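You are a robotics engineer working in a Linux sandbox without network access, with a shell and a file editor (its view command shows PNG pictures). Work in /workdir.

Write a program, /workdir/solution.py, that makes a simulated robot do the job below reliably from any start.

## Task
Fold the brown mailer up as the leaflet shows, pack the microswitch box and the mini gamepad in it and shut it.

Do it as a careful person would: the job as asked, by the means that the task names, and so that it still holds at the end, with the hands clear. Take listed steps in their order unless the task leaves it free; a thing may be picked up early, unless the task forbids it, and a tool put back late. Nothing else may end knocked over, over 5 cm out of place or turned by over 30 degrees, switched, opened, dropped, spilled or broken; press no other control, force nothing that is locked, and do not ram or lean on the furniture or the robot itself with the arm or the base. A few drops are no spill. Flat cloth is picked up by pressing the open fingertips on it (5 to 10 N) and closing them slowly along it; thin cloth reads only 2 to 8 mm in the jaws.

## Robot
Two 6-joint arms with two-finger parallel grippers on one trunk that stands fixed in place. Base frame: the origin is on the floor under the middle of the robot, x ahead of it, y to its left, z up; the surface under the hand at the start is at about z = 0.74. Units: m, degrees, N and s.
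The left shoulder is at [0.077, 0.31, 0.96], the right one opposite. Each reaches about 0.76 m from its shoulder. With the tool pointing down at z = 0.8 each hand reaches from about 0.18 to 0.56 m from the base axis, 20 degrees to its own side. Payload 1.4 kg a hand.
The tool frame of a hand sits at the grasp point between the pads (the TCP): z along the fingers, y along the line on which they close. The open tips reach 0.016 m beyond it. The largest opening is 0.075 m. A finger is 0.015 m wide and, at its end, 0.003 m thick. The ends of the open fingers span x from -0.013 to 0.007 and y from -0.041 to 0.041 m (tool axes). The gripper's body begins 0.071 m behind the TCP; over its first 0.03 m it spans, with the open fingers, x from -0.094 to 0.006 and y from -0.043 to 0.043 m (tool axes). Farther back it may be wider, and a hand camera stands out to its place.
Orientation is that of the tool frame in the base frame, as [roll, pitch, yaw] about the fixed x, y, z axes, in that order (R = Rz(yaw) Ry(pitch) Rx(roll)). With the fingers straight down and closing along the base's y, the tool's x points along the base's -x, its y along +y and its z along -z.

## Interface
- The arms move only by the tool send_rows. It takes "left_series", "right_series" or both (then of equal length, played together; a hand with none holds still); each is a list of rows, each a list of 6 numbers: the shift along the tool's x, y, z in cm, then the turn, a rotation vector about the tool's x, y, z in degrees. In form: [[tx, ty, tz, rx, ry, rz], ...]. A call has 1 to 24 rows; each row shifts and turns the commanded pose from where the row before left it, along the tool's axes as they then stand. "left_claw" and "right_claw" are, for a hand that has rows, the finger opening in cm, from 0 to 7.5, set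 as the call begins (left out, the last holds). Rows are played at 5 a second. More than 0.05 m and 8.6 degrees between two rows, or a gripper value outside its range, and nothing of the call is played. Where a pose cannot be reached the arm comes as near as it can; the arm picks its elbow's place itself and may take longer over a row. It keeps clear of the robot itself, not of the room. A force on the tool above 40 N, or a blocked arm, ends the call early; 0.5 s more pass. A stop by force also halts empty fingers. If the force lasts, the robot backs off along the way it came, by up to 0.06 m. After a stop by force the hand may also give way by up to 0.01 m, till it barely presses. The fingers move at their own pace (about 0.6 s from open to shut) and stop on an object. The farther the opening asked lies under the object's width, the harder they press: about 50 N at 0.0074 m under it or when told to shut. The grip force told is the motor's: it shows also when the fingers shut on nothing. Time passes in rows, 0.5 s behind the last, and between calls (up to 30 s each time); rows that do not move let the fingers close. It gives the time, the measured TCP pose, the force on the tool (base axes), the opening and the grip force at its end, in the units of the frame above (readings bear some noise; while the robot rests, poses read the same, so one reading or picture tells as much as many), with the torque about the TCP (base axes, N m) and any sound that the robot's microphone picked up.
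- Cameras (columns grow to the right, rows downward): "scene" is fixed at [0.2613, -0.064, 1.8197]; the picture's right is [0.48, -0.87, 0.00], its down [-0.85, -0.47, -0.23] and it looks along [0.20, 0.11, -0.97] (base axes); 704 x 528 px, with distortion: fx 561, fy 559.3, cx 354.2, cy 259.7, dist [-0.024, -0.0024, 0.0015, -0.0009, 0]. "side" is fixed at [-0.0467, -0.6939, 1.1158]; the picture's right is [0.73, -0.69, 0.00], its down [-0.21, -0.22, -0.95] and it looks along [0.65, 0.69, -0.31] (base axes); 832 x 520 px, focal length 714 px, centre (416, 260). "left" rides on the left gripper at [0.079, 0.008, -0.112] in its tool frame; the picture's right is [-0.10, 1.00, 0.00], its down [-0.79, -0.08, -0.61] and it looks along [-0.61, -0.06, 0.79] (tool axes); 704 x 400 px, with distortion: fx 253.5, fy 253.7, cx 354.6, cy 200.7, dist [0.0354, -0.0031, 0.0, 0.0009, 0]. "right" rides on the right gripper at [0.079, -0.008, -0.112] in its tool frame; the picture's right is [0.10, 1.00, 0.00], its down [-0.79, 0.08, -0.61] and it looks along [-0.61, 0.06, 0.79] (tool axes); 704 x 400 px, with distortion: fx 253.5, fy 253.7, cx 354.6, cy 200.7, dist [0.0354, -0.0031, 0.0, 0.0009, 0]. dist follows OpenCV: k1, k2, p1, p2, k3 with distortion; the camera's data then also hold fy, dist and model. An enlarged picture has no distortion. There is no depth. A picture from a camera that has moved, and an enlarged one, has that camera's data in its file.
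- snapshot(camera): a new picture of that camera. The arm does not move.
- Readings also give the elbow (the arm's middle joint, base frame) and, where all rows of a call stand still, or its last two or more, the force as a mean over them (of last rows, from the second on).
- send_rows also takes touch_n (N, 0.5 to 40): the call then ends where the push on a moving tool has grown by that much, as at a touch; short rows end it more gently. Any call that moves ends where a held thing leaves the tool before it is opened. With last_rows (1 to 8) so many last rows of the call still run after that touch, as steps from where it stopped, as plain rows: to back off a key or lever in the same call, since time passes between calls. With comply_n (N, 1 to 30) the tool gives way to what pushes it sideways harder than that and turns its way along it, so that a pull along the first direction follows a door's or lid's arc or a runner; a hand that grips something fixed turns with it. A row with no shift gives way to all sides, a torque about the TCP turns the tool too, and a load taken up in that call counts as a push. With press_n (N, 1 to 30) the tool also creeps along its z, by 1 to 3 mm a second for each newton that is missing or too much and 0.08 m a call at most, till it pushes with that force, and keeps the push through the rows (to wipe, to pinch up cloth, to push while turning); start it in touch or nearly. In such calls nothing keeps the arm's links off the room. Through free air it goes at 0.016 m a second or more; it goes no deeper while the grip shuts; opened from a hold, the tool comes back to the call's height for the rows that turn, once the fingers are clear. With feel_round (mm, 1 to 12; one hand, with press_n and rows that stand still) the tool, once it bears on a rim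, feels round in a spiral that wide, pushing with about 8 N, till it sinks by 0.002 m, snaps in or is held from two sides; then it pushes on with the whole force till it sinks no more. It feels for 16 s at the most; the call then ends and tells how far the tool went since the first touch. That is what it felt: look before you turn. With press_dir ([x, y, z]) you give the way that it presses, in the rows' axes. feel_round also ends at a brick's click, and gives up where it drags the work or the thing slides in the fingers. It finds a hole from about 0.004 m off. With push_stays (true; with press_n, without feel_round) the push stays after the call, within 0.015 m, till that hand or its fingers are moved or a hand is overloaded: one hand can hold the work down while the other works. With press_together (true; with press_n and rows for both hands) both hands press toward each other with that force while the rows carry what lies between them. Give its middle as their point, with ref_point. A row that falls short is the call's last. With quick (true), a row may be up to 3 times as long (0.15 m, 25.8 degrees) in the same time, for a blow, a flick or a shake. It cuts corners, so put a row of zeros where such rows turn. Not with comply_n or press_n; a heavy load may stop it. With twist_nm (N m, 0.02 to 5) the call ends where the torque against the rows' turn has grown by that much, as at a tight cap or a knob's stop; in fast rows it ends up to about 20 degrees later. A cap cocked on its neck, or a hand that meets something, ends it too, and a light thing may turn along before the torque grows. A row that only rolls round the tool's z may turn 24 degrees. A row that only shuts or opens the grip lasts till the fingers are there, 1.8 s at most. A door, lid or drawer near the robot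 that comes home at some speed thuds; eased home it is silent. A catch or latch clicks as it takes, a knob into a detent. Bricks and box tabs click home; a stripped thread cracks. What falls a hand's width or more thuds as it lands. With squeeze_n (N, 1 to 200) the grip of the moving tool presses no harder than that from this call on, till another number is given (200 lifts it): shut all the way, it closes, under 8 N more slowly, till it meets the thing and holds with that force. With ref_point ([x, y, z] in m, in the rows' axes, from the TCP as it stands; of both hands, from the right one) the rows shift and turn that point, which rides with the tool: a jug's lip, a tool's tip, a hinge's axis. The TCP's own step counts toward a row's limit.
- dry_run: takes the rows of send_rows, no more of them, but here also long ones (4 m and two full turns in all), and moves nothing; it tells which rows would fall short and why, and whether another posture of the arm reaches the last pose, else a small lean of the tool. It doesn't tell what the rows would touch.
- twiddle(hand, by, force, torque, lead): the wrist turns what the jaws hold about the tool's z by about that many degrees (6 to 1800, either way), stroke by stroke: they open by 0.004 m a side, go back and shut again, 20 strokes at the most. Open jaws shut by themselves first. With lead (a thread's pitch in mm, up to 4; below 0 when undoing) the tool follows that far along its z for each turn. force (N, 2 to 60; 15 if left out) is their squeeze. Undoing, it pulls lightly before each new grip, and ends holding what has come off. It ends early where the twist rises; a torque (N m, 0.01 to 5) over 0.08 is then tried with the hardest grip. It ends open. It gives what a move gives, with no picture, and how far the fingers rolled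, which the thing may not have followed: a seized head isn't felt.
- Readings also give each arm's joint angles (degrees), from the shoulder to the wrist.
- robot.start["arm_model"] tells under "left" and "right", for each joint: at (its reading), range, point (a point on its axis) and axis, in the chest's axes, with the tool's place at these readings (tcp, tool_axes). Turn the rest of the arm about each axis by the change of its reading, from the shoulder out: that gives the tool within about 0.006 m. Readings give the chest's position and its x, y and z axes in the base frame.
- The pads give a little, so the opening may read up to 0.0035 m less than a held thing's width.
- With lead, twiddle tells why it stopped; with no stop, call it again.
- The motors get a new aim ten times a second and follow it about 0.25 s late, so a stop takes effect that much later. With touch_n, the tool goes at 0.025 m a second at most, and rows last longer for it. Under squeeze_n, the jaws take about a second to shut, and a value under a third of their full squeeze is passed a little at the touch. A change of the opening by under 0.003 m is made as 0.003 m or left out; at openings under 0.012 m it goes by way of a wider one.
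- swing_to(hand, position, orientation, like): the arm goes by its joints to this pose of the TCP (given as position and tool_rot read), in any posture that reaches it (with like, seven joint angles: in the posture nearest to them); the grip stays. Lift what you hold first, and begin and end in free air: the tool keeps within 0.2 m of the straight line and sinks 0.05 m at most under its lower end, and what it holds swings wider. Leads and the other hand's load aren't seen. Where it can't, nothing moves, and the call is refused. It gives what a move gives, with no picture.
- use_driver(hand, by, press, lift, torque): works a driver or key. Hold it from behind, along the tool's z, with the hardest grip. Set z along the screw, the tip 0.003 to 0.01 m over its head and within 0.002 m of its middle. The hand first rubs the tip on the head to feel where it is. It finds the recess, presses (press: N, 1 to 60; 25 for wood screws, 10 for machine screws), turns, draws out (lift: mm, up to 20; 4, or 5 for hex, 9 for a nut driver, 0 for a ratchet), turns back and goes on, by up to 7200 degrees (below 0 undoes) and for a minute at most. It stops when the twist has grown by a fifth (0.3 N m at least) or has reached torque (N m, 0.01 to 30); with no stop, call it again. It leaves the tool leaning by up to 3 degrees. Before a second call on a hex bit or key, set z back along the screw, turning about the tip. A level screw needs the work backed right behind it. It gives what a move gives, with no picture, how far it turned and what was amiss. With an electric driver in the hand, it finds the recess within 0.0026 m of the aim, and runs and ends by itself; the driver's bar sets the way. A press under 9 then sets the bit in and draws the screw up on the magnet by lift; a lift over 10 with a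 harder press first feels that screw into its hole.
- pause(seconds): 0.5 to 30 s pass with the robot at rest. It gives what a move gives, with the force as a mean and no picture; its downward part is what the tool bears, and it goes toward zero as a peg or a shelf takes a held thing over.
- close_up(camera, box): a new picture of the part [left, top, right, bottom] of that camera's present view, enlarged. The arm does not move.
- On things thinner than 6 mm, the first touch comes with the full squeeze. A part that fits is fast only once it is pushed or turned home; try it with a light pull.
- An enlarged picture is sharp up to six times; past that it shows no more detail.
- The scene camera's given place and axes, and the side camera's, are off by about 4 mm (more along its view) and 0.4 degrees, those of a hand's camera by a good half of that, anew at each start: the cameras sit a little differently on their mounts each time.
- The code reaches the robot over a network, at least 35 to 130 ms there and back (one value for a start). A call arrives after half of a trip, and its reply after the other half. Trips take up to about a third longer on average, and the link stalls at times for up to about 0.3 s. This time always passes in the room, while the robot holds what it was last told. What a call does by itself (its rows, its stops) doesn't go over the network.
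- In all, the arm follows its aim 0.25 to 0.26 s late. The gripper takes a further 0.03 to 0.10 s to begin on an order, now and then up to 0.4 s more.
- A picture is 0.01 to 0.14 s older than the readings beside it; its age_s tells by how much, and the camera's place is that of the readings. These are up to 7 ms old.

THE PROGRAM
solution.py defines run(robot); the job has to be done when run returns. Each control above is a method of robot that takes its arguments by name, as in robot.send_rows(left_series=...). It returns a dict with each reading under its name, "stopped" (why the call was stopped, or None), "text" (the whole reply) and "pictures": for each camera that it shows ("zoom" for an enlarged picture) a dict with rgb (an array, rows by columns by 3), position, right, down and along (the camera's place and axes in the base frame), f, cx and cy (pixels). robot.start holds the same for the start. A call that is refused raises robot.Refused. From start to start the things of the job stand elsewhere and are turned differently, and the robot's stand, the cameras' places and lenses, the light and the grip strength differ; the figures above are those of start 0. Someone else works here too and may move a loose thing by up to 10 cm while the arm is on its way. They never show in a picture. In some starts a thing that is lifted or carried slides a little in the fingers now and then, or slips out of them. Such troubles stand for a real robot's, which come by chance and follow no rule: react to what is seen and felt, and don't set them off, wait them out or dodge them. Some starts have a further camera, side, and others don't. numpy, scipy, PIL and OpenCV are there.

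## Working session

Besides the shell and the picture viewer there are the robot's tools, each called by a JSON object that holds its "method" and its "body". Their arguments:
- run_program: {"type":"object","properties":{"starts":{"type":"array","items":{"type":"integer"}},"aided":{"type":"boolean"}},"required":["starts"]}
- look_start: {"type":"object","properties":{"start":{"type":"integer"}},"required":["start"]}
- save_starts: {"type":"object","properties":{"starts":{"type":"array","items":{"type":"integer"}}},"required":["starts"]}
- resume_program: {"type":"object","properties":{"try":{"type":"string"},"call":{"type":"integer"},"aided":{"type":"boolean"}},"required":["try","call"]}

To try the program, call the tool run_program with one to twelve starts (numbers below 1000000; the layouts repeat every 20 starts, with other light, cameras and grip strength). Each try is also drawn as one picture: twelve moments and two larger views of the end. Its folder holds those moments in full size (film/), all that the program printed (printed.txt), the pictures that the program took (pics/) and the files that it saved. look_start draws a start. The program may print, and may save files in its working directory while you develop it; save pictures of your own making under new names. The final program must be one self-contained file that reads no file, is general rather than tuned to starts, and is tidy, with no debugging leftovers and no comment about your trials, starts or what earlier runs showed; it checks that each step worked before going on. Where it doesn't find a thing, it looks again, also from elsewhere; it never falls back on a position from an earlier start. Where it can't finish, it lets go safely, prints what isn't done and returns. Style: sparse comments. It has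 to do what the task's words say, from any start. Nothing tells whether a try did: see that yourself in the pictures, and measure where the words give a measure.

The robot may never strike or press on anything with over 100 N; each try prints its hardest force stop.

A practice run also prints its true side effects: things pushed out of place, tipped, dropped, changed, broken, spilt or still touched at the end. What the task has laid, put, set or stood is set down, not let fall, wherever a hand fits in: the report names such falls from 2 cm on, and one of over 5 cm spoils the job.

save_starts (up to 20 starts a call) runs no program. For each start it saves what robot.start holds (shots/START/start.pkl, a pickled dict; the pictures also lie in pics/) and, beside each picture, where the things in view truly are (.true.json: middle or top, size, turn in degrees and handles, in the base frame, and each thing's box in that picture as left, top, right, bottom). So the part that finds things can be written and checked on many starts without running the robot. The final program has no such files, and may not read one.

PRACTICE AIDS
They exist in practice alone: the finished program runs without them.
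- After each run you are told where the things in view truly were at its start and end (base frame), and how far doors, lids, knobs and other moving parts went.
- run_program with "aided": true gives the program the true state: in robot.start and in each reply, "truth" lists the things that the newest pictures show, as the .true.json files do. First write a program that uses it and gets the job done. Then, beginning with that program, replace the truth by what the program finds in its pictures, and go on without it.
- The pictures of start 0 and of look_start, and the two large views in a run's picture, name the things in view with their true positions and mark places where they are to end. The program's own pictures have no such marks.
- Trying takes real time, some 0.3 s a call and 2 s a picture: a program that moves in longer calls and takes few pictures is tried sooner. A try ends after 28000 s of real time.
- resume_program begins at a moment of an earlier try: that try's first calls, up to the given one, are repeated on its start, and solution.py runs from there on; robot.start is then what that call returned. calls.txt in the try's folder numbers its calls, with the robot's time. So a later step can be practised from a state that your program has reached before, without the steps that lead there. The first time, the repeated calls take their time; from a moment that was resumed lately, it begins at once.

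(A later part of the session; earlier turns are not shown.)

```bash
cd /workdir && cat src/a_base.py src/c_job.py src/d_dev.py
```

```text
import cv2
import numpy as np
from scipy.optimize import least_squares
from scipy.spatial.transform import Rotation

TABLE = 0.74
HANDS = ('left', 'right')
SIDE = {'left': -1, 'right': 1}
TIP = (0, 0, 16)
DOWN = np.diag([-1., 1, -1])


class Failed(Exception):
    pass


def turn(vector):
    """Rotation matrix of a rotation vector in degrees."""
    return cv2.Rodrigues(np.radians(np.asarray(vector, float)))[0]


def about_z(angle):
    return turn([0, 0, angle])


def turn_of(R):
    return Rotation.from_matrix(R).as_rotvec(degrees=True)


def polar(angle):
    return np.array([np.cos(np.radians(angle)), np.sin(np.radians(angle))])


def wrap(angle, period=360):
    return (angle + period / 2) % period - period / 2


def tool(heading, toward=0, lean=0):
    """Fingers down, gripper body toward `heading`, tips leaning toward `toward` (degrees left of +y)."""
    way = about_z(toward) @ [0, 1, 0]
    return turn(np.cross([0, 0, -1], way) * lean) @ about_z(heading + 90) @ DOWN


class Arm:
    """Kinematics of one arm, and how its true pose differs from its readings."""
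    JOINTS = [0, 1, 3, 4, 5, 6]
    SERVO = np.degrees(1 / np.array([80, 80, 80, 11, 11, 11.]))
    MOST_STRAIN = 9.5
    FLEX = np.array([.04, .04, .04, .8, .9, .6])
    # joint offsets, camera mount (mm, degrees), arm mount (mm, degrees)
    SPREAD = np.array([1.] * 3 + [3.] * 3 + [2.] * 3 + [.25] * 3 + [1.5] * 3 + [.6] * 3)

    def __init__(self, model, chest):
        pick = lambda key: np.array(model[key], float)[self.JOINTS]
        self.at, self.limits, self.points = pick('at'), pick('range'), pick('point') + chest
        self.axes = pick('axis') / np.linalg.norm(pick('axis'), axis=1)[:, None]
        self.tcp = np.array(model['tcp']) + chest
        u, _, v = np.linalg.svd(np.array(model['tool_axes']).T)
        self.R = u @ v
        self.error = np.zeros(18)

    def forward(self, q):
        R, t, points, axes = np.eye(3), np.zeros(3), [], []
        for point, axis, angle in zip(self.points, self.axes, q - self.at):
            points.append(R @ point + t)
            axes.append(R @ axis)
            Q = turn(axis * angle)
            R, t = R @ Q, t + R @ (point - Q @ point)
        return R @ self.tcp + t, R @ self.R, np.array(points), np.array(axes)

    def inverse(self, p, R):
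        """Joint angles for a pose, and their distance from the limits (negative if out of reach)."""
        side = -np.sign(self.points[0, 1])
        wrist = p - .19 * R[:, 2] - self.points[0]
        swing = np.degrees(np.arctan2(wrist[1], wrist[0]))
        roll = wrap(swing - np.degrees(np.arctan2(-R[1, 0], -R[0, 0])))
        q = np.array([side * swing, 35, 90, 40, 90, np.clip(side * roll, -100, 100)])
        for _ in range(40):
            a, A, points, axes = self.forward(q)
            miss = np.r_[p - a, .2 * np.radians(turn_of(R @ A.T))]
            if np.linalg.norm(miss) < 1e-4:
                return q, np.abs(q[:, None] - self.limits).min()
            J = np.vstack([np.cross(axes, a - points).T, .2 * axes.T])
            step = np.degrees(np.linalg.solve(J.T @ J + 2e-5 * np.eye(6), J.T @ miss))
            q = np.clip(q + step * min(1, 25 / np.abs(step).max()), *self.limits.T)
        return q, -1e3 * np.linalg.norm(miss)

    def sag(self, q):
        p, R, points, axes = self.forward(q)
        weights = [(1, 10, points[2]), (2, 10, points[2:4].mean(0)), (3, 4.5, points[4]),
                   (4, 4, points[5]), (5, 7, p - R @ [.02, 0, .13])]
        torque = sum(-w * np.cross(axes, at - points)[:, 2] * (np.arange(6) <= k) for k, w, at in weights)
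        return self.FLEX * (torque - [0, 9, 5, .3, 0, 0])

    def true_pose(self, q, error=None, sag=None):
        e = self.error if error is None else error
        p, R = self.forward(q + e[:6] + (self.sag(q) if sag is None else sag))[:2]
        Q = turn(e[15:])
        return self.points[0] + Q @ (p - self.points[0]) + e[12:15] / 1e3, Q @ R

    def command(self, p, R, force=(0, 0, 0), at=None):
        """The pose to command so that the tool truly stands at (p, R) and pushes with `force`."""
        Q = turn(self.error[15:]).T
        home = lambda x: self.points[0] + Q @ (x - self.error[12:15] / 1e3 - self.points[0])
        q, margin = self.inverse(home(p), Q @ R)
        _, _, points, axes = self.forward(q)
        torque = np.cross(axes, home(p if at is None else at) - points) @ np.asarray(force, float)
        strain = torque * (self.SERVO + self.FLEX)
        q = q - self.error[:6] - self.sag(q) + strain * min(1, self.MOST_STRAIN / (np.abs(strain).max() + 1e-9))
        if margin >= 0:
            margin = min((q - self.limits[:, 0]).min(), (self.limits[:, 1] - q).min())
        return (*self.forward(q)[:2], margin)


def project(cam, P):
    d = np.asarray(P, float) - cam['position']
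    z = np.maximum(d @ cam['along'], 1e-3)
    x, y = np.clip(d @ cam['right'] / z, -3, 3), np.clip(d @ cam['down'] / z, -3, 3)
    if cam.get('dist') is not None:
        k1, k2, p1, p2, k3 = cam['dist']
        r = np.minimum(x * x + y * y, 4)
        x, y = x * k + 2 * p1 * x * y + p2 * (r + 2 * x * x), y * k + p1 * (r + 2 * y * y) + 2 * p2 * x * y
    return np.stack([cam['f'] * x + cam['cx'], cam.get('fy', cam['f']) * y + cam['cy']], -1)


def axes_of(cam):
    return np.column_stack([cam['right'], cam['down'], cam['along']])


def posed(cam, position, axes):
    return dict(cam, position=position, right=axes[:, 0], down=axes[:, 1], along=axes[:, 2])


def nudged(cam, x):
    return posed(cam, cam['position'] + x[:3] / 1e3, turn(x[3:]) @ axes_of(cam))


class Rig:
    """The robot, with moves and pictures in true coordinates."""

    def __init__(self, robot):
        self.robot = robot
        self.last = robot.start
        chest = np.array(self.last['chest position'])
        self.arms = {h: Arm(self.last['arm_model'][h], chest) for h in HANDS}
        self.aim = {h: self.reading(h) for h in HANDS}
        self.fixed = {n: c for n, c in self.last['pictures'].items() if n not in HANDS}
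        self.mounts = {n: np.zeros(6) for n in self.fixed}
        self.heard = ''

    def reading(self, hand):
        R = Rotation.from_euler('xyz', self.last[hand + '_tool_rot'], degrees=True).as_matrix()
        return np.array(self.last[hand + '_position'], float), R

    def joints(self, hand):
        return np.array(self.last[hand + '_joint angles'], float)[Arm.JOINTS]

    def pose(self, hand):
        arm, q = self.arms[hand], self.joints(hand)
        strain = np.clip(arm.inverse(*self.aim[hand])[0] - q, -15, 15)
        return arm.true_pose(q - strain * Arm.FLEX / Arm.SERVO)

    def width(self, hand):
        return 1e3 * self.last[hand + '_width']

    def rows(self, ways, step, swing):
        out = {h: [] for h in ways}
        now = {h: self.aim[h] for h in ways}
        for i in range(max(map(len, ways.values()))):
            goal = {h: way[min(i, len(way) - 1)][:2] for h, way in ways.items()}
            spin = {h: turn_of(now[h][1].T @ goal[h][1]) for h in ways}
            n = max(max(1e3 * np.linalg.norm(goal[h][0] - now[h][0]) / step, np.linalg.norm(spin[h]) / swing)
                    for h in ways)
            n = max(1, int(np.ceil(n)))
            for h in ways:
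                shift, R = (goal[h][0] - now[h][0]) / n, now[h][1]
                for _ in range(n):
                    out[h].append([float(v) for v in (*(100 * R.T @ shift), *(spin[h] / n))])
                    R = R @ turn(spin[h] / n)
            now = goal
        return out

    def move(self, ways, step=35, swing=8, claws=None, again=0, **options):
        """Play each hand's way (commanded poses). Returns False where a force stopped it."""
        ways = {h: way if isinstance(way, list) else [way] for h, way in ways.items()}
        for h, way in ways.items():
            if any(len(w) > 2 and w[2] < 0 for w in way):
                raise Failed(f'the {h} hand cannot reach its place')
        rows = self.rows(ways, step, swing)
        options.update({h + '_claw': mm / 10 for h, mm in (claws or {}).items()})
        for i in range(0, len(next(iter(rows.values()))), 24):
            self.last = self.robot.send_rows(**{h + '_series': r[i:i + 24] for h, r in rows.items()}, **options)
            self.heard += self.last['text']
            short = 'out of reach' in self.last['text']
            if self.last['stopped'] or short:
                for h in ways:
                    self.aim[h] = self.reading(h)
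                if short:
                    raise Failed('an arm could not follow its way')
                if again and 'left the tool' in self.last['text']:
                    return self.move({h: way[-1] for h, way in ways.items()}, step, swing, again=again - 1)
                return False
        for h, way in ways.items():
            self.aim[h] = way[-1][:2]
        return True

    def grip(self, hand, mm, **options):
        self.move({hand: [self.aim[hand]] * 2}, claws={hand: mm}, **options)

    def raw_picture(self, name, box=None):
        if box is None:
            cam = self.robot.snapshot(camera=name)['pictures'][name]
        else:
            cam = self.robot.close_up(camera=name, box=box)['pictures']['zoom']
        cam = {k: np.array(v) if isinstance(v, list) else v for k, v in cam.items()}
        cam['name'] = name
        if name in HANDS:
            p, R = self.reading(name)
            cam['mount'] = R.T @ (cam['position'] - p), R.T @ axes_of(cam)
            cam['joints'] = self.joints(name)
        return cam

    def corrected(self, cam, error=None, sag=None):
        name = cam['name']
        if name not in HANDS:
            return nudged(cam, self.mounts[name] if error is None else error)
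        e = self.arms[name].error if error is None else error
        p, R = self.arms[name].true_pose(cam['joints'], e, sag)
        return posed(cam, p + R @ (cam['mount'][0] + e[6:9] / 1e3), R @ turn(e[9:12]) @ cam['mount'][1])

    def zoom_box(self, name, centre, size):
        cam = self.fixed[name]
        (u, v), (high, wide) = project(cam, centre), cam['rgb'].shape[:2]
        w = min(size * cam['f'] / ((centre - cam['position']) @ cam['along']), wide) / 2
        h = w * high / wide
        u, v = np.clip(u, w, wide - w), np.clip(v, h, high - h)
        return [int(u - w), int(v - h), int(u + w), int(v + h)]

    def picture(self, name, centre=None, size=None):
        return self.corrected(self.raw_picture(name, None if centre is None else self.zoom_box(name, centre, size)))


def jaw(R, width, side, x=0, z=16):
    """The tool's point at the tip of that finger which lies toward `side`."""
    return np.array([x, np.sign(R[:, 1] @ np.array(side, float)) * width / 2, z])
class Job:
    def __init__(self, rig):
        self.rig = rig
        self.pose = np.array([.36, 0, -90.])

    def world(self, p):
        return placed(self.pose, np.asarray(p, float))

    def aim(self, hand, p, R, force=(0, 0, 0), at=TIP):
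        """Command that puts the tool's point `at` on p, all in the mailer's frame (mm, N)."""
        Q, point = about_z(self.pose[2]), self.world(p)
        return self.rig.arms[hand].command(point - Q @ R @ at / 1e3, Q @ R, Q @ force, point)

    def tip(self, hand, at=TIP):
        p, R = self.rig.pose(hand)
        return about_z(self.pose[2]).T @ (1e3 * (p - self.world([0, 0, 0])) + R @ at)

    def parked(self, hand):
        return self.rig.arms[hand].command(np.array([.3, -.36 * SIDE[hand], .96]), DOWN)

    def survey(self):
        rig = self.rig
        rig.move({h: self.parked(h) for h in HANDS}, claws={h: 75 for h in HANDS})
        self.pose = rig.robot.pose()
        views = [rig.raw_picture(n, rig.zoom_box(n, self.world([0, 70, 0]), .7)) for n in rig.fixed]
        centre = self.world([0, 30, 0])
        for x, y, z, heading, toward, lean in ((.30, .17, .90, 30, 0, 0), (.28, .13, .88, 10, 45, 30), (.36, .20, .86, 50, 90, 35),
                                               (.42, .22, .90, 100, 90, 15), (.40, .12, .88, 130, 20, 20)):
            Q = about_z(-90)
            goal = {h: rig.arms[h].command(np.array([x + (centre[0] - .4) / 2, centre[1] - s * (y + .06), z]), Q @ tool(s * heading, s * toward, lean))
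                    for h, s in SIDE.items()}
            log([round(g[2]) for g in goal.values()])
            rig.move({h: [g] * 2 for h, g in goal.items() if g[2] > 2})
            views += [rig.raw_picture(h) for h, g in goal.items() if g[2] > 2]
        self.pose = calibrate(rig, views, self.pose)
        self.shift = self.pose - rig.robot.pose()
        log('shift', self.shift)

    def locate(self):
        self.pose = self.rig.robot.pose() + self.shift

    def hold(self, hand, p, R, force, high=70):
        rig, p = self.rig, np.array([*p, 4.])
        rig.move({hand: [self.aim(hand, p + [0, 0, z], R) for z in (high, 12)]}, claws={hand: 0})
        rig.move({hand: self.aim(hand, p, R, (0, 0, -6))}, step=4)
        self.spot = hand, self.tip(hand), R
        rig.move({hand: self.pressing(force)}, step=5, swing=3)

    def pressing(self, force):
        hand, p, R = self.spot
        return self.aim(hand, p, R, force)

    def release(self, z=70):
        hand, p, R = self.spot
        self.rig.move({hand: [self.aim(hand, p + [0, 0, dz], R) for dz in (0, z)]}, step=20)

    def drag(self, goal):
        """Slide the flat blank to `goal` under two pressing fingertips."""
        rig, start = self.rig, self.pose.copy()
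        ahead = np.clip(1e3 * (.33 - min(start[0], goal[0])), -20, 85)
        across = about_z(wrap(goal[2] - start[2]) / 2)
        spots = {h: across @ [s * 85, 0, 4] + [0, ahead, 0] for h, s in SIDE.items()}
        R = {h: about_z(-90) @ tool(s * 40, s * 75, 22) for h, s in SIDE.items()}
        arm = lambda h, p, force: rig.arms[h].command(p - R[h] @ TIP / 1e3, R[h], force, p)
        tip = lambda h: rig.pose(h)[0] + rig.pose(h)[1] @ TIP / 1e3
        rig.move({h: [arm(h, self.world(spots[h] + [0, 0, z]), (0, 0, 0)) for z in (70, 12)] for h in HANDS},
                 claws={h: 0 for h in HANDS})
        rig.move({h: arm(h, self.world(spots[h]), (0, 0, -4)) for h in HANDS}, step=4)
        spots = {h: self.tip(h) for h in HANDS}
        extra = {h: np.zeros(3) for h in HANDS}
        for u in (.5, 1, 1, 1):
            ways = {}
            for h in HANDS:
                to = placed(start + u * (goal - start), spots[h])
                gap = (to - tip(h)) * [1, 1, 0]
                pull = 3 * gap / max(np.linalg.norm(gap), .008)
                ways[h] = arm(h, to, pull + [0, 0, -4])
            rig.move(ways, step=8)
            log('drag',[np.round(1e3*(placed(start + u * (goal - start), spots[h])-tip(h))) for h in HANDS],rig.robot.show())
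        here = {h: tip(h) for h in HANDS}
        rig.move({h: arm(h, here[h], (0, 0, 0)) for h in HANDS}, step=6)
        rig.move({h: arm(h, here[h] + [0, 0, .06], (0, 0, 0)) for h in HANDS})
        self.pose = goal
import pickle,base64,traceback
np.set_printoptions(precision=3, suppress=True, linewidth=200)
LOG=open('log.txt','w')
def log(*a): print(*a,file=LOG,flush=True)
SHORT={'front wall':'front','back wall':'back','lid':'lid','tuck flap':'tuck'}
for n,w in (('R','right'),('L','left')):
    for k,v in (('front ear','fear'),('back ear','bear'),('lid wing','wing'),('outer wall','outer'),('wall top','top'),('inner wall','inner')): SHORT[w+' '+k]=v+n
class Spy:
    def __init__(s,robot,n): s.r=robot; s.start=robot.start; s.n=n; s.Refused=robot.Refused; s.T={}; s.note(robot.start)
    def note(s,r):
        s.fresh={t['name']:t for t in r.get('truth',[])}; s.T.update(s.fresh)
        x=[l for l in r['text'].split('\n') if not l.startswith(('t:','left_','right_','chest','left joints allow','right joints allow','stops so far'))]
        if 'pictures' not in r or not r['pictures']:
            if x: log('   >>',' / '.join(x)[:400])
    def __getattr__(s,k):
        def call(**a):
            r=getattr(s.r,k)(**a); s.n+=1; s.note(r); return r
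        return call
    def angles(s,fresh=False): return {SHORT[n[13:]]:t['now'] for n,t in (s.fresh if fresh else s.T).items() if 'now' in t}
    def pose(s):
        m=s.T['brown mailer']; yaw=m['yaw']
        if m['tilt']>3:
            a=s.T['brown mailer back wall']['axis']; yaw=np.degrees(np.arctan2(a[1],a[0]))
            return np.array([*(np.array(s.T['brown mailer back wall']['pivot'][:2])-51.5e-3*polar(yaw+90)),yaw])
        P=[(t['pivot'],PANELS[SHORT[n[13:]]][1]) for n,t in s.fresh.items() if 'now' in t and PANELS[SHORT[n[13:]]][0]=='base']
        if len(P)>=3:
            a=np.array([complex(*p[0][:2]) for p in P]); b=np.array([complex(*p[1]) for p in P]); y=np.degrees(np.angle(np.sum((a-a.mean())*np.conj(b-b.mean()))))
            yaw=np.clip(y,yaw-.5,yaw+.5)
        return np.array(m['centre'][:2]+[yaw])
    def show(s):
        m=s.fresh.get('brown mailer')
        return ' '.join('%s=%.0f'%kv for kv in sorted(s.angles(True).items()) if abs(kv[1])>=1)+(' | %.3f %.3f %.0f%s'%(*m['centre'][:2],m['yaw'],' tilt %d'%m['tilt'] if m['tilt'] else '') if m else '')
def save(job,tag):
    rig=job.rig
    st=dict(T=rig.robot.T,n=rig.robot.n,aim=rig.aim,err={h:rig.arms[h].error for h in HANDS},mounts=rig.mounts,fixed={n:{k:(v.shape if k=='rgb' else v) for k,v in c.items() if k not in('br','lum')} for n,c in rig.fixed.items()},job={k:v for k,v in job.__dict__.items() if k!='rig'})
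    pickle.dump(st,open(f'ck_{tag}.pkl','wb')); log('== checkpoint',tag,rig.robot.n,rig.last['t'],rig.robot.show())
def begin(robot):
    st=pickle.loads(base64.b64decode(STATE)) if STATE else None
    rig=Rig(Spy(robot,st['n'] if st else 0)); job=Job(rig)
    if st:
        rig.robot.T={**st.get('T',{}),**rig.robot.T}; rig.aim=st['aim']; rig.mounts=st['mounts']; job.__dict__.update(st['job'])
        rig.fixed={n:dict(c,rgb=np.zeros(c['rgb'],'u1')) for n,c in st['fixed'].items()}
        for h in HANDS: rig.arms[h].error=st['err'][h]
    return job
def rep(job,h,tag='',at=TIP):
    rig=job.rig
    log(tag,h[0],np.round(job.tip(h,at),0),'F',np.round(-about_z(job.pose[2]).T@rig.last[h+'_ft_force'],0),'w%.0f'%rig.width(h),rig.robot.show())
def see(job,cam='side',p=(0,0,40),size=.4): job.rig.picture(cam,job.world(p),size)
def run(robot):
    job=begin(robot)
    try: script(job)
    except Exception: log(traceback.format_exc()[-400:])
    save(job,'end')
```

```bash
cd /workdir && cat src/b_vision.py && for f in g3 h1 h2 h3 h4 h5 h6 h7; do echo "#### $f"; cat dev/$f.py; done
```

```text
def mirrored(half):
    return half + [(-x, y) for x, y in half[::-1]]
def arc_points(cx, cy, r, angles):
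    return [(cx + r*np.cos(np.radians(a)), cy + r*np.sin(np.radians(a))) for a in angles]
EAR=[(84.8,55),(128.5,55),(132.5,59),(132.5,93.5),(108,107.5),(84.8,107.5)]
PANELS={'base':(None,None,None,mirrored([(88.2,-51.5),(88.2,51.5)])),
 'front':('base',(0,-51.5),(-1,0),mirrored(arc_points(0,-110.5,11,(70,35,0))+[(85.5,-110.5),(85.5,-51.5)])),
 'back':('base',(0,51.5),(1,0),mirrored([(85.5,51.5),(85.5,110.6)])),
 'lid':('back',(0,110.6),(1,0),mirrored([(78,110.6),(78,209.8)])),
 'tuck':('lid',(0,209.8),(1,0),mirrored([(72,209.8)]+arc_points(50,241.5,22,(0,30,60,90))))}
for s,n in ((1,'R'),(-1,'L')):
    for name,parent,x,poly in (('fear','front',84.8,[(x,-y) for x,y in EAR]),('bear','back',84.8,EAR),
        ('wing','lid',76.7,[(76.7,113),(90,116),(104,126),(127,156),(127,187),(78,203.5),(76.7,203.5)]),
        ('outer','base',88.2,[(88.2,-53),(147.4,-53),(147.4,53),(88.2,53)]),
        ('top','outer'+n,147.4,[(147.4,-48.5),(154.1,-48.5),(154.1,48.5),(147.4,48.5)]),
        ('inner','top'+n,154.1,[(154.1,-48.5),(211.5,-46),(211.5,-8),(214,-8),(214,8),(211.5,8),(211.5,46),(154.1,48.5)])):
        PANELS[name+n]=(parent,(s*x,0),(0,-s),[(s*u,v) for u,v in poly])
def fold(ang):
    """Each panel's turn and shift (mm) from the flat blank, for the given hinge angles."""
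    T={}
    for n,(parent,at,axis,_) in PANELS.items():
        if parent is None: T[n]=(np.eye(3),np.zeros(3)); continue
        Q=turn(np.array([*axis,0])*ang.get(n,0)); a=np.array([*at,1.5]); R,t=T[parent]
        T[n]=(R@Q,t+R@(a-Q@a))
    return T
def edge_samples(gap=4.):
    out={}
    for n,(_,_,_,poly) in PANELS.items():
        P=np.array(poly,float)
        if cv2.contourArea(P.astype('f4'),True)<0: P=P[::-1]
        pts,tan=[],[]
        for a,b in zip(P,np.roll(P,-1,0)):
            L=np.linalg.norm(b-a); k=int(L/gap)
            for u in (np.arange(k)+.5)/max(k,1): pts.append([*(a+u*(b-a)),1.5]); tan.append([*((b-a)/L),0])
        out[n]=(np.array(pts),np.array(tan))
    return out
EDGES=edge_samples()
def placed(pose,P):
    return (P@about_z(pose[2]).T)/1e3+[pose[0],pose[1],.74]
def silhouette(cam,pose,ang,scale=1):
    m=np.zeros([k*scale for k in cam['rgb'].shape[:2]],'u1'); T=fold(ang)
    for n,(_,_,_,poly) in PANELS.items():
        P=np.array(poly,float); P=np.concatenate([np.linspace(a,b,4,endpoint=False) for a,b in zip(P,np.roll(P,-1,0))])
        for z in (0,1.5,3):
            W=placed(pose,np.c_[P,np.full(len(P),z)]@T[n][0].T+T[n][1])
            W=W[(W-cam['position'])@cam['along']>.02]
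            if len(W)>2: cv2.fillPoly(m,[np.clip((project(cam,W)*scale+(scale-1)/2)*16,-1e6,1e6).astype('i4')],1,shift=4)
    return m
def sample(img,uv):
    uv=np.asarray(uv,'f4'); f=uv.reshape(-1,uv.shape[-2],2)
    return cv2.remap(img,f[...,0].copy(),f[...,1].copy(),cv2.INTER_LINEAR,borderMode=cv2.BORDER_REPLICATE).reshape(uv.shape[:-1]+img.shape[2:])
def outline(cam,pose,ang):
    """Points on the mailer's outline in this picture: panel, flat place, pixel, outward direction."""
    T=fold(ang); m=silhouette(cam,pose,ang).astype('f4'); H,W=m.shape; names,flat,pix,nor=[],[],[],[]
    for n,(P,t) in EDGES.items():
        pr=lambda X:project(cam,placed(pose,X@T[n][0].T+T[n][1]))
        uv=pr(P); d=pr(P+.5*t)-uv; o=np.c_[d[:,1],-d[:,0]]; o/=np.linalg.norm(o,axis=1)[:,None]+1e-9
        o*=np.sign(np.sum((pr(P+.5*np.c_[t[:,1],-t[:,0],t[:,2]])-uv)*o,1))[:,None]
        X=P.copy(); X[:,2]+=1.5*np.sign(np.sum((pr(P+[0,0,1])-uv)*o,1)); uv=pr(X)
        front=(placed(pose,X@T[n][0].T+T[n][1])-cam['position'])@cam['along']>.03
        ok=front&(uv>4).all(1)&(uv<[W-5,H-5]).all(1)
        ok&=sample(m,uv[:,None]+np.array([2.5,4,6])[:,None]*o[:,None]).max(1)<.3
        names+=[n]*ok.sum(); flat.append(X[ok]); pix.append(uv[ok]); nor.append(o[ok])
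    return np.array(names),np.concatenate(flat),np.concatenate(pix),np.concatenate(nor)
def brownness(rgb):
    f=cv2.GaussianBlur(rgb.astype('f4'),(0,0),.7); return (f[...,0]-f[...,2])/(f.sum(2)+30),f.mean(2)
def search(cam,uv,o,w):
    if 'br' not in cam: cam['br'],cam['lum']=brownness(cam['rgb'])
    s=np.arange(-w-3,w+3.1,.5); L=uv[:,None]+s[:,None]*o[:,None]
    c=sample(cam['br'],L); lum=sample(cam['lum'],L)
    g=(c[:,:-12]+c[:,2:-10]+c[:,4:-8]-c[:,8:-4]-c[:,10:-2]-c[:,12:])/3
    g=g*(lum[:,12:]>.5*lum[:,:-12])*(c[:,:-12]>.08)
    k=np.clip((g*(1-.3*(s[6:-6]/w)**2)).argmax(1),1,g.shape[1]-2); i=np.arange(len(k))
    a,b,d=g[i,k-1],g[i,k],g[i,k+1]
    return s[6:-6][k]+.5*np.clip(.5*(a-d)/np.minimum(a-2*b+d,-1e-6),-1,1),b>.06
def pnp(cam,pose):
    x=np.zeros(6); cam['br'],cam['lum']=brownness(cam['rgb'])
    for w in (25,20,14,10,6,4,3,3):
        n,X,uv,o=outline(nudged(cam,x),pose,{}); d,ok=search(cam,uv,o,w)
        X,uv,o,d=X[ok],uv[ok],o[ok],d[ok]; Wp=placed(pose,X)
        r=least_squares(lambda x:np.r_[np.sum((project(nudged(cam,x),Wp)-uv)*o,1)-d,x/np.r_[10,10,10,4,4,4]*w*.3],x,loss='cauchy',f_scale=w*.15); x=r.x
    return x,r.fun[:-6],X,uv,o,d,np.linalg.inv(r.jac.T@r.jac)

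def calibrate(rig,views,pose):
    seen=[]
    for cam in views:
        c=rig.corrected(cam); x,res=pnp(c,pose)[:2]
        if len(res)>100 and np.median(abs(res))<.6:
            c=nudged(c,x); Q=about_z(pose[2]).T
            seen.append((cam,Q@(c['position']-[*pose[:2],TABLE]),Q@axes_of(c),rig.arms[cam['name']].sag(cam['joints']) if cam['name'] in HANDS else None))
    names=list(HANDS)+list(rig.fixed); spread=[Arm.SPREAD]*2+[np.array([4,4,4,.4,.4,.4])]*len(rig.fixed)
    cut=np.cumsum([3]+[len(s) for s in spread])
    def parts(u): return pose+u[:3]*[.01,.01,1],{n:u[a:b]*s for n,s,a,b in zip(names,spread,cut,cut[1:])}
    def miss(u):
        at,errors=parts(u); Q=about_z(at[2]); out=[]
        for cam,p,R,sag in seen:
            c=rig.corrected(cam,errors[cam['name']],sag); w=turn_of(axes_of(c)@(Q@R).T)
            d=c['position']-[*at[:2],TABLE]-Q@p; far=cam['name'] not in HANDS
            if far: d=d+np.cross(np.radians(w),-Q@p); out+=[d*1e3/[.5,.5,3],w/[.5,.5,.1]]
            else: out+=[d*1e3/.7,w/.14]
        return np.concatenate(out+[u[3:]])
    r=least_squares(miss,np.zeros(cut[-1]),loss='soft_l1',f_scale=2)
    at,errors=parts(r.x)
    for n,e in errors.items():
        if n in HANDS: rig.arms[n].error=e
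        else: rig.mounts[n]=e
    log('calib',len(seen),len(views),at,np.round(r.fun[:6*len(seen)].reshape(-1,6).std(0),2),{n:np.round(e,1) for n,e in errors.items()})
    return at
#### g3
class Pusher:
    def __init__(s,job,hand,X,R,at,y0,r,z0=0): s.__dict__.update(locals())
    def W(s,y,z,f=(0,0)): return s.job.aim(s.hand,(s.X,y,z),s.R,(0,*f),s.at)
    def arc(s,t,N=0,T=0,back=0,up=0):
        c,n=polar(t); return s.W(s.y0-s.r*c-back,s.z0+s.r*n+up,(N*c+T*n,-N*n+T*c))
    def go(s,way,tag='',step=12,**k): s.job.rig.move({s.hand:way},step=step,**k); rep(s.job,s.hand,tag,s.at)
def t1(job):
    rig=job.rig; A=lambda n='back':rig.robot.angles()[n]
    R=tool(90,0,11); P=Pusher(job,'right',36,R,jaw(R,30,(0,-1,0)),51.5,162)
    rig.move({'right':P.W(-122,40)},claws={'right':30})
    job.hold('left',(-18,100),tool(-90,-85,38),(1,-2,-15)); rep(job,'left','hold')
    rig.move({'right':P.W(-120,10)}); P.go(P.W(-120,0,(0,-3)),'table',4)
    P.z0=job.tip('right',P.at)[2]; P.go(P.W(-108,P.z0,(5,-2)),'slide',4)
    P.r=51.5-job.tip('right',P.at)[1]
    P.go([P.arc(0,7,-1),P.arc(10,7,1.5)]+[P.arc(t,7,2.2) for t in (20,28,36)],36,8); assert A()>20
    P.go([P.arc(30,5,1),P.arc(20,2,0),P.arc(20,-3,0)],'back',15)
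    P.R=tool(90,55,30); P.X=38; P.at=jaw(P.R,9,(0,1,0),0,3); P.r=162; P.z0=0
    rig.move({'right':P.arc(22,back=20)},claws={'right':0}); th=A(); P.go(P.arc(max(th,6),back=10),'behind')
    P.go([P.arc(u,4,min(2.2,(u-th)/10)) for u in np.linspace(th,75,7)],75); assert A()>55
    P.go([P.arc(t,2,1) for t in (65,50,40)]+[P.arc(35,back=45)],'back',15)
    h,p,R=job.spot; d=1e3*(.35-job.pose[0])
    rig.move({h:job.aim(h,p,R,(0,0,-4))},step=10); rig.move({h:job.aim(h,p+[0,d,0],R,(0,-3,-4))},step=8); job.spot=h,job.tip(h),R
    job.release(); job.locate(); rep(job,'left','rel'); save(job,'t1')
def t2(job):
    rig=job.rig; A=lambda n='back':rig.robot.angles()[n]
    R=tool(90,60,30); P=Pusher(job,'right',45,R,jaw(R,9,(0,1,0),0,3),51.5,162)
    job.hold('left',(-40,232),tool(-90,-80,38),(0,-1,-10),35); rep(job,'left','hold')
    P.go([P.arc(A(),back=10)]+[P.arc(u,3,u/35) for u in (40,50,65,80)],80)
    P.r=146; P.at=jaw(R,4,(0,1,0))
    for t in (105,130,140): P.go([P.arc(u,2,2.4) for u in (t-10,t)],t)
    rig.move({'left':[job.aim('left',p,job.spot[2]) for p in ((-40,232,3),(-45,235,20),(-200,220,60))]},step=25); rep(job,'right','free',P.at)
    for t in (150,155): P.go(P.arc(t,2,2.6),t)
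    see(job,'side',(0,100,40),.4)
    rig.robot.pause(seconds=10); rep(job,'right','held',P.at)
    P.go([P.arc(t,1,1) for t in (135,120,105,90,80)]+[P.arc(65),P.arc(65,back=10,up=50)],'back',20)
    rig.move({'left':job.parked('left')})
    see(job,'scene',(0,60,60),.6); job.locate(); log(job.pose); save(job,'t2')
def t3(job):
    rig=job.rig; A=lambda n='back':rig.robot.angles()[n]
    th=A(); P=Pusher(job,'right',28,tool(90,0,90-th),np.array([0,0,16.]),51.5,200)
    a=P.arc(th); P.r=124
    rig.move({'right':[a,P.arc(th)]},claws={'right':45},step=20); rig.grip('right',0); rep(job,'right','pinched',P.at)
    P.at=np.array([0,0,37.]); P.r=103; way=[]
    for u in np.linspace(0,1,9)[1:]:
        P.R=tool(90,0,(90-th)*(1-u)-12*u); c,s=polar(th*(1-u)); way.append(P.W(51.5-103*c,1.5+103*s,(0,-6)))
        if u in(.25,.5,.75,1): P.go(way,u,10); way=[]
    see(job,'side',(0,0,60),.5)
    rig.grip('right',60); p=job.tip('right',P.at); P.go([P.W(p[1]-10,p[2]+3),P.W(p[1]-15,p[2]+60)],'open',15)
    job.locate(); save(job,'t3')
def t4(job):
    rig=job.rig; A=lambda n='front':rig.robot.angles()[n]
    R=tool(100,75,36); P=Pusher(job,'right',48,R,jaw(R,9,(0,1,0),0,3),-51.5,59)
    rig.move({'right':P.arc(A(),back=14,up=35)},claws={'right':0})
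    job.hold('left',(-50,18),tool(-90,-80,38),(0,-2,-14)); rep(job,'left','hold')
    rig.move({'right':P.arc(A(),back=12)})
    P.go([P.arc(t,3,t/16) for t in (60,75,90)],90,8)
    P.r=47; P.at=jaw(R,4,(0,1,0))
    for t in (115,135,150,158): P.go([P.arc(u,3,7.5) for u in (t-8,t)],t,8)
    see(job,'side',(0,0,60),.4)
    rig.robot.pause(seconds=10); rep(job,'right','held',P.at)
    P.go([P.arc(t,0,(t-80)/12) for t in (135,115,95,80,65)]+[P.arc(65,back=5,up=50)],'back')
    job.release(); see(job,'side',(0,0,60),.5); job.locate(); save(job,'t4')
def script(job):
    t1(job); t2(job); t3(job); t4(job)
#### h1
def t2(job):
    rig=job.rig; A=lambda n='back':rig.robot.angles()[n]
    R=tool(90,60,30); P=Pusher(job,'right',45,R,jaw(R,9,(0,1,0),0,3),51.5,162)
    job.hold('left',(-40,243),tool(-90,-80,38),(0,-1,-12),35); rep(job,'left','hold')
    P.go([P.arc(A(),back=10)]+[P.arc(u,3,u/35) for u in (40,50,65,80)],80)
    P.at=jaw(R,4,(0,1,0))
    P.go([P.arc(t,0,T,r=r) for t,r,T in ((92,146,2.4),(105,140,2.4),(115,122,2.9),(124,100,3.5),(132,88,4))],132); P.r=88
    P.go([P.arc(t,-2,T) for t,T in ((138,5),(143,7))],143,8)
    rig.robot.pause(seconds=8)
    rep(job,'right','held',P.at)
    P.go([P.arc(t,0,T,r=r) for t,r,T in ((135,88,4),(122,105,2),(110,130,1),(95,146,.5),(80,146,0))]+[P.arc(65,r=150),P.arc(65,r=150,back=10,up=50)],'back',15)
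    job.release(30); rig.move({h:job.parked(h) for h in HANDS}); job.locate(); log(job.pose); save(job,'t2')
def t3(job):
    rig=job.rig; th=rig.robot.angles().get('back',82); T=Tracer(job,'left'); job.held=None
    R0=tool(-90,-90,36); Rx=lambda a:turn([a,0,0])@R0
    pt=lambda r,t:np.array([-40,51.5-r*polar(t)[0],1.5+r*polar(t)[1]])
    T.free([(pt(r,th),Rx(90-th),O3,TP) for r in (205,175)],'over',claw=45); T.free((pt(127,th),Rx(90-th),O3,TP),'down',step=20); rig.grip('left',0)
    for us in ((.125,.25,.375,.5),(.625,.75,.875,1)):
        T.go([(pt(103,th*(1-u))+turn([(90-th)*(1-u),0,0])@[0,0,24],Rx((90-th)*(1-u)),np.array([0,0,-6.]),TP) for u in us],us[-1],10,gain=0)
    job.locate(); job.spot='left',job.tip('left'),R0
    rig.move({'left':job.pressing((0,0,-13))},step=6); rep(job,'left','press'); job.locate(); attach(job,'left'); job.spot='left',job.tip('left'),R0
    save(job,'t3')
def script(job): t3(job); back_ear(job,'right'); front_ear(job,'right')
#### h2
def back_ear(job,hand,top=156):
    s=SIDE[hand]; n='bear'+hand[0].upper(); T=Tracer(job,hand); A=job.rig.robot.angles
    table=((0,-30,60,58,40),(45,-30,60,58,36),(90,-15,40,52,33),(125,0,15,50,33),(160,0,0,50,33))
    def C(phi,th=88,M=45):
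        h,t,l,r=blend(table,phi); return contact(n,{'back':th,n:phi},(s*(84.8+r),51.5+22),tool(s*h,s*t,l),moment=M)
    c=C(0,A()['back']); T.free([off(c,[s*45,10,70]),off(c,[s*35,10,5]),off(c,[0,10,0])],'start',claw=0)
    for phis in ((0,20,40),(60,80),(100,120),(135,top)): T.go([C(p) for p in phis],phis[-1],8,gain=.3)
    T.bias*=0; T.go([C(p,M=0) for p in (135,115,95,75,60)],'back',15,gain=0); c=C(60); T.free([off(c,[s*30,0,20]),off(c,[s*60,-30,70])],'away'); save(job,n)
def front_ear(job,hand,top=156):
    s=SIDE[hand]; n='fear'+hand[0].upper(); T=Tracer(job,hand)
    def C(phi,M=45): return contact(n,{'front':90,n:phi},(s*(84.8+36),-51.5-28),tool(s*90,s*90,40),moment=M)
    c=C(0); T.free([off(c,[s*20,-12,70]),off(c,[0,-12,0])],'start',claw=0)
    for phis in ((0,20,40),(60,80),(100,120),(135,top)): T.go([C(p) for p in phis],phis[-1],8,gain=.3)
    T.bias*=0; T.go([C(p,M=0) for p in (135,115,95,75,60)],'back',15,gain=0); c=C(60); T.free([off(c,[s*30,-10,10]),off(c,[s*80,0,40])],'away'); save(job,n)
#### h3
def raise_back(job,hand,top=96):
    s=SIDE[hand]; T=Tracer(job,hand); R=tool(0,s*70,45)
    C=lambda th,M=0:contact('tuck',{'back':th},(s*50,243),R,moment=M)
    th=job.rig.robot.angles()['back']; c=C(th-5)
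    T.free([off(c,[s*70,-30,40]),off(c,[0,0,35]),c],'start',claw=0)
    T.go([C(t,20) for t in (th+8,85,top)],top,15,gain=0); job.rig.robot.pause(seconds=3); T.go([C(t) for t in (88,80,72)],'rel',6,gain=0); c=C(72); T.free([off(c,[0,0,35]),off(c,[s*130,-80,35])],'away')
def shift(job,d):
    h,p,R=job.spot; job.rig.move({h:[job.aim(h,p,R,(0,0,-4)),job.aim(h,p+d,R,(0,2,-4)),job.aim(h,p+d,R,(0,0,-13))]},step=10); follow(job)
def roll(job,hand):
    rig=job.rig; s=SIDE[hand]; N=hand[0].upper(); T=Tracer(job,hand); hh,hp,hR=job.spot; toward=np.array([-s,0,0.])
    RR=lambda side,back:turn([0,s*side,0])@tool(0,0,back)
    def C(al,ps,d,side,back,w,F,y=-12):
        ang={'outer'+N:al,'top'+N:ps/2,'inner'+N:ps/2}; R=RR(side,back)
        p,R,f,at=contact('inner'+N,ang,(s*(154.1+d),y),R,w,toward,1e3); return p,R,F*f/np.linalg.norm(f),at
    R=RR(48,0); up=job.aim(hh,hp+[0,0,26],hR); down=job.pressing((0,0,-16)); pose=job.pose.copy()
    T.free([(np.array([s*235,-30,z]),R,O3,TP) for z in (60,8)],'low',claw=0)
    rig.move({hh:[job.aim(hh,hp,hR,(0,0,-4)),up]},step=10); rep(job,hh,'lifted')
    T.free((np.array([s*200,-30,6]),R,O3,TP),'under',step=8)
    T.go([C(a,0,44,48,0,0,1.5,-30) for a in (8,16)],16,8,gain=0)
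    rig.move({hh:[job.aim(hh,hp,hR,(0,0,-4)),down]},step=10); follow(job); rep(job,hh,'down')
    T.go([C(a,0,44,48,a/3,0,1.8,-30+a/4) for a in (25,35,45,60)],60,10,gain=0)
    T.go([C(68,0,28,42,24,0,2),C(72,0,15,35,28,0,2)],72,10,gain=0); rig.grip(hand,45)
    T.go([C(88,8,30,33,30,45,3),C(90,25,34,30,30,45,4),C(90,45,36,25,30,45,4)],45,8,gain=0)
    T.go([C(90,70,38,22,30,45,5),C(90,90,38,20,30,45,5)],90,8,gain=0)
    T.go([C(90,105,38,15,30,45,5),C(90,120,38,10,30,45,5)],120,8,gain=0)
    R=RR(0,30); T.go([(np.array([s*68,-12,z]),R,np.array([0,0,-2.]),TP) for z in (35,22)],140,8,gain=0)
    save(job,'straddle'+N)
    T.go([(np.array([s*75,-12,22]),R,O3,TP)]*2,'half',8,claw=30,gain=0)
    T.go([(np.array([s*85,-12,22]),R,O3,TP)]*3,'shut',4,claw=8,gain=0)
    for f in (15,22): T.go([(np.array([s*85,-12,19]),R,np.array([0,0,-f]),TP)],'push %.0f'%(rig.last[hand+'_finger_force']),8,gain=0)
    see(job,'scene',(0,0,60),.4)
    T.go([(np.array([s*85,-12,22]),R,O3,TP)],'ease',12,gain=0)
    T.go([(np.array([s*85,-12,22]),R,O3,TP)]*2,'open',8,claw=30,gain=0)
    T.go([(np.array([s*85,-15,80]),R,O3,TP),(np.array([s*180,-10,100]),R,O3,TP)],'away',20,gain=0)
    see(job,'scene',(0,0,60),.4); save(job,'roll'+N)
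def script(job): shift(job,[0,40,0]); raise_back(job,'right'); save(job,'raised'); roll(job,'right')
#### h4
def ear_pinch(job,hand,lean=32,y=13):
    rig=job.rig; s=SIDE[hand]; T=Tracer(job,hand); R=tool(0,0,lean); P=lambda z,f=0,dy=0:(np.array([s*84.8,y+dy,z]),R,np.array([0,0,-f]),TP)
    T.free([P(90,0,-30),P(50,0,-15),P(19)],'over',claw=45); T.go(P(19),'fix')
    rig.grip(hand,0,squeeze_n=8); rig.grip(hand,0); rep(job,hand,'light %.0f'%rig.last[hand+'_finger_force'])
    for z,f in ((15,10),(11,16)): T.go(P(z,f,-3),'drag',6,gain=0)
    rig.grip(hand,0,squeeze_n=200); rig.grip(hand,0); rep(job,hand,'firm %.0f'%rig.last[hand+'_finger_force'])
    see(job,'side',(0,0,60),.4)
    oh,op,oR=job.spot; rig.move({oh:job.aim(oh,op,oR)},step=12); rig.grip(oh,30); rig.move({oh:[job.aim(oh,op+d,oR) for d in ([s*-20,0,45],[s*-120,-20,70])]},step=20)
    job.held=None; job.locate(); rep(job,hand,'alone'); job.spot=hand,job.tip(hand),R; attach(job,hand)
    see(job,'side',(0,0,60),.4); save(job,'pinch')
def script(job): ear_pinch(job,'right')
#### h5
def let_go(job,spot,way=None):
    rig=job.rig; oh,op,oR=spot; s=SIDE[oh]
    rig.move({oh:job.aim(oh,op,oR)},step=12); rig.grip(oh,30); rig.move({oh:[job.aim(oh,op+d,oR) for d in way or ([s*20,0,45],[s*120,-20,70])]},step=20)
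def hold_front(job,hand,x=40,z=34):
    rig=job.rig; s=SIDE[hand]; T=Tracer(job,hand); R=tool(s*90,s*90,36); old=job.spot
    P=lambda z,dx=0,f=0:(np.array([s*(x+dx),-50,z]),R,np.array([0,0,-f]),TP)
    T.free([P(90,50),P(70,20),P(z)],'over',claw=35); rig.grip(hand,0)
    job.spot=hand,job.tip(hand),R; rig.move({hand:job.pressing((0,0,-13))},step=6); rep(job,hand,'press')
    job.held=None
    if old: let_go(job,old,([-s*0,-10,50],[-s*120,-20,80]))
    job.locate(); job.spot=hand,job.tip(hand),R; attach(job,hand); rep(job,hand,'alone')
#### h6
def slide(job,goal):
    rig=job.rig; h,p,R=job.spot; start=job.pose.copy(); way=[job.aim(h,p,R,(0,0,-2))]
    for u in np.linspace(0,1,5)[1:]:
        job.pose=start+u*(np.array(goal)-start); way.append(job.aim(h,p,R,(0,0,-2)))
    rig.move({h:way+way[-1:]},step=15,swing=4); follow(job); rep(job,h,'slid %s'%job.pose)
def pack(job,hand,name,wide,floor):
    rig=job.rig; s=SIDE[hand]; arm=rig.arms[hand]; T=Tracer(job,hand)
    t=rig.robot.T[name]; c=np.array([*t['centre'][:2],TABLE])+[*job.shift[:2],0]; h=4
    def at(z,R): return arm.command(c+[0,0,z/1e3]-R@TIP/1e3,R)
    R=max((about_z(t['yaw']+k)@DOWN for k in (0,180)),key=lambda R:at(h,R)[2])
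    rig.move({hand:[at(110,R),at(40,R)]},claws={hand:75}); rig.move({hand:[at(h,R)]*2},step=12)
    p,Q=rig.pose(hand); log('pick',1e3*(p+Q@TIP/1e3-c)); h=1e3*(p+Q@TIP/1e3-c)[2]
    rig.grip(hand,0,squeeze_n=20); rig.grip(hand,0); log('w',rig.width(hand),rig.last[hand+'_finger_force'])
    rig.move({hand:at(max(z for z in (100,130,160,180) if at(z,R)[2]>2),R)},step=20); job.locate()
    R=tool(s*90,0,4); P=lambda z,dx=0,dy=0,f=0:(np.array([s*(4+dx),1+dy,z]),R,np.array([0,0,-f]),TP)
    T.free([P(180,220,-10),P(175,120,-20),P(110,30,-20),P(80,0,-3)],'over'); T.go(P(72,0,-2),'fix'); T.go(P(floor+h+14),'in',10); see(job,'side',(0,0,60),.45)
    T.go([P(floor+h+3),P(floor+h,f=2)],'down',5,gain=0); T.go([P(floor+h)]*2,'open',claw=wide+7,gain=0)
    T.go([P(floor+h+25),P(85,0,-4)],'up',12,gain=0); T.free([P(100,40,-20),P(100,130,-30)],'away')
    see(job,'scene',(0,0,60),.4); rig.grip(hand,35,squeeze_n=200); job.locate(); log(rig.robot.T[name]); save(job,'pack'+hand)
def packing(job):
    slide(job,(.40,0,-118)); job.held=None; let_go(job,job.spot); job.spot=None; job.rig.move({'left':job.parked('left')})
    pack(job,'right','microswitch box',52,3)
    hold_front(job,'right'); slide(job,(.40,0,-62)); job.held=None; let_go(job,job.spot); job.spot=None; job.rig.move({'right':job.parked('right')})
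    pack(job,'left','mini gamepad',48,20)
    hold_front(job,'left'); slide(job,(.40,0,-90)); save(job,'packed')
#### h7
def wing(job,hand,top=178):
    s=SIDE[hand]; n='wing'+hand[0].upper(); T=Tracer(job,hand)
    table=((0,-30,60,58,36),(45,-30,60,58,36),(90,-15,40,52,36),(125,0,20,55,36),(160,0,20,60,36))
    def C(phi,M=55):
        h,t,l,r=blend(table,phi); return contact(n,{'back':90,n:phi},(s*(76.7+r),170),tool(s*h,s*t,l),moment=M)
    c=C(0); T.free([off(c,[s*70,-20,20]),off(c,[s*35,12,5]),off(c,[0,10,0])],'start',claw=0)
    for phis in ((0,20,40),(60,80),(100,120),(140,160),(top,)): T.go([C(p) for p in phis],phis[-1],8,gain=.3)
    see(job,'scene',(0,0,100),.4)
    job.rig.robot.pause(seconds=4); rep(job,hand,'held')
    T.bias*=0; T.go([C(p,M=0) for p in (150,130,110,90,70)],'back',15,gain=0); c=C(70); T.free([off(c,[s*30,0,10]),off(c,[s*60,-50,10])],'away'); see(job,'scene',(0,0,100),.4); save(job,n)
def wings(job):
    rig=job.rig; rig.move({'left':job.pressing((0,0,-10))},step=6); follow(job)
    wing(job,'right'); hold_front(job,'right'); wing(job,'left')
```

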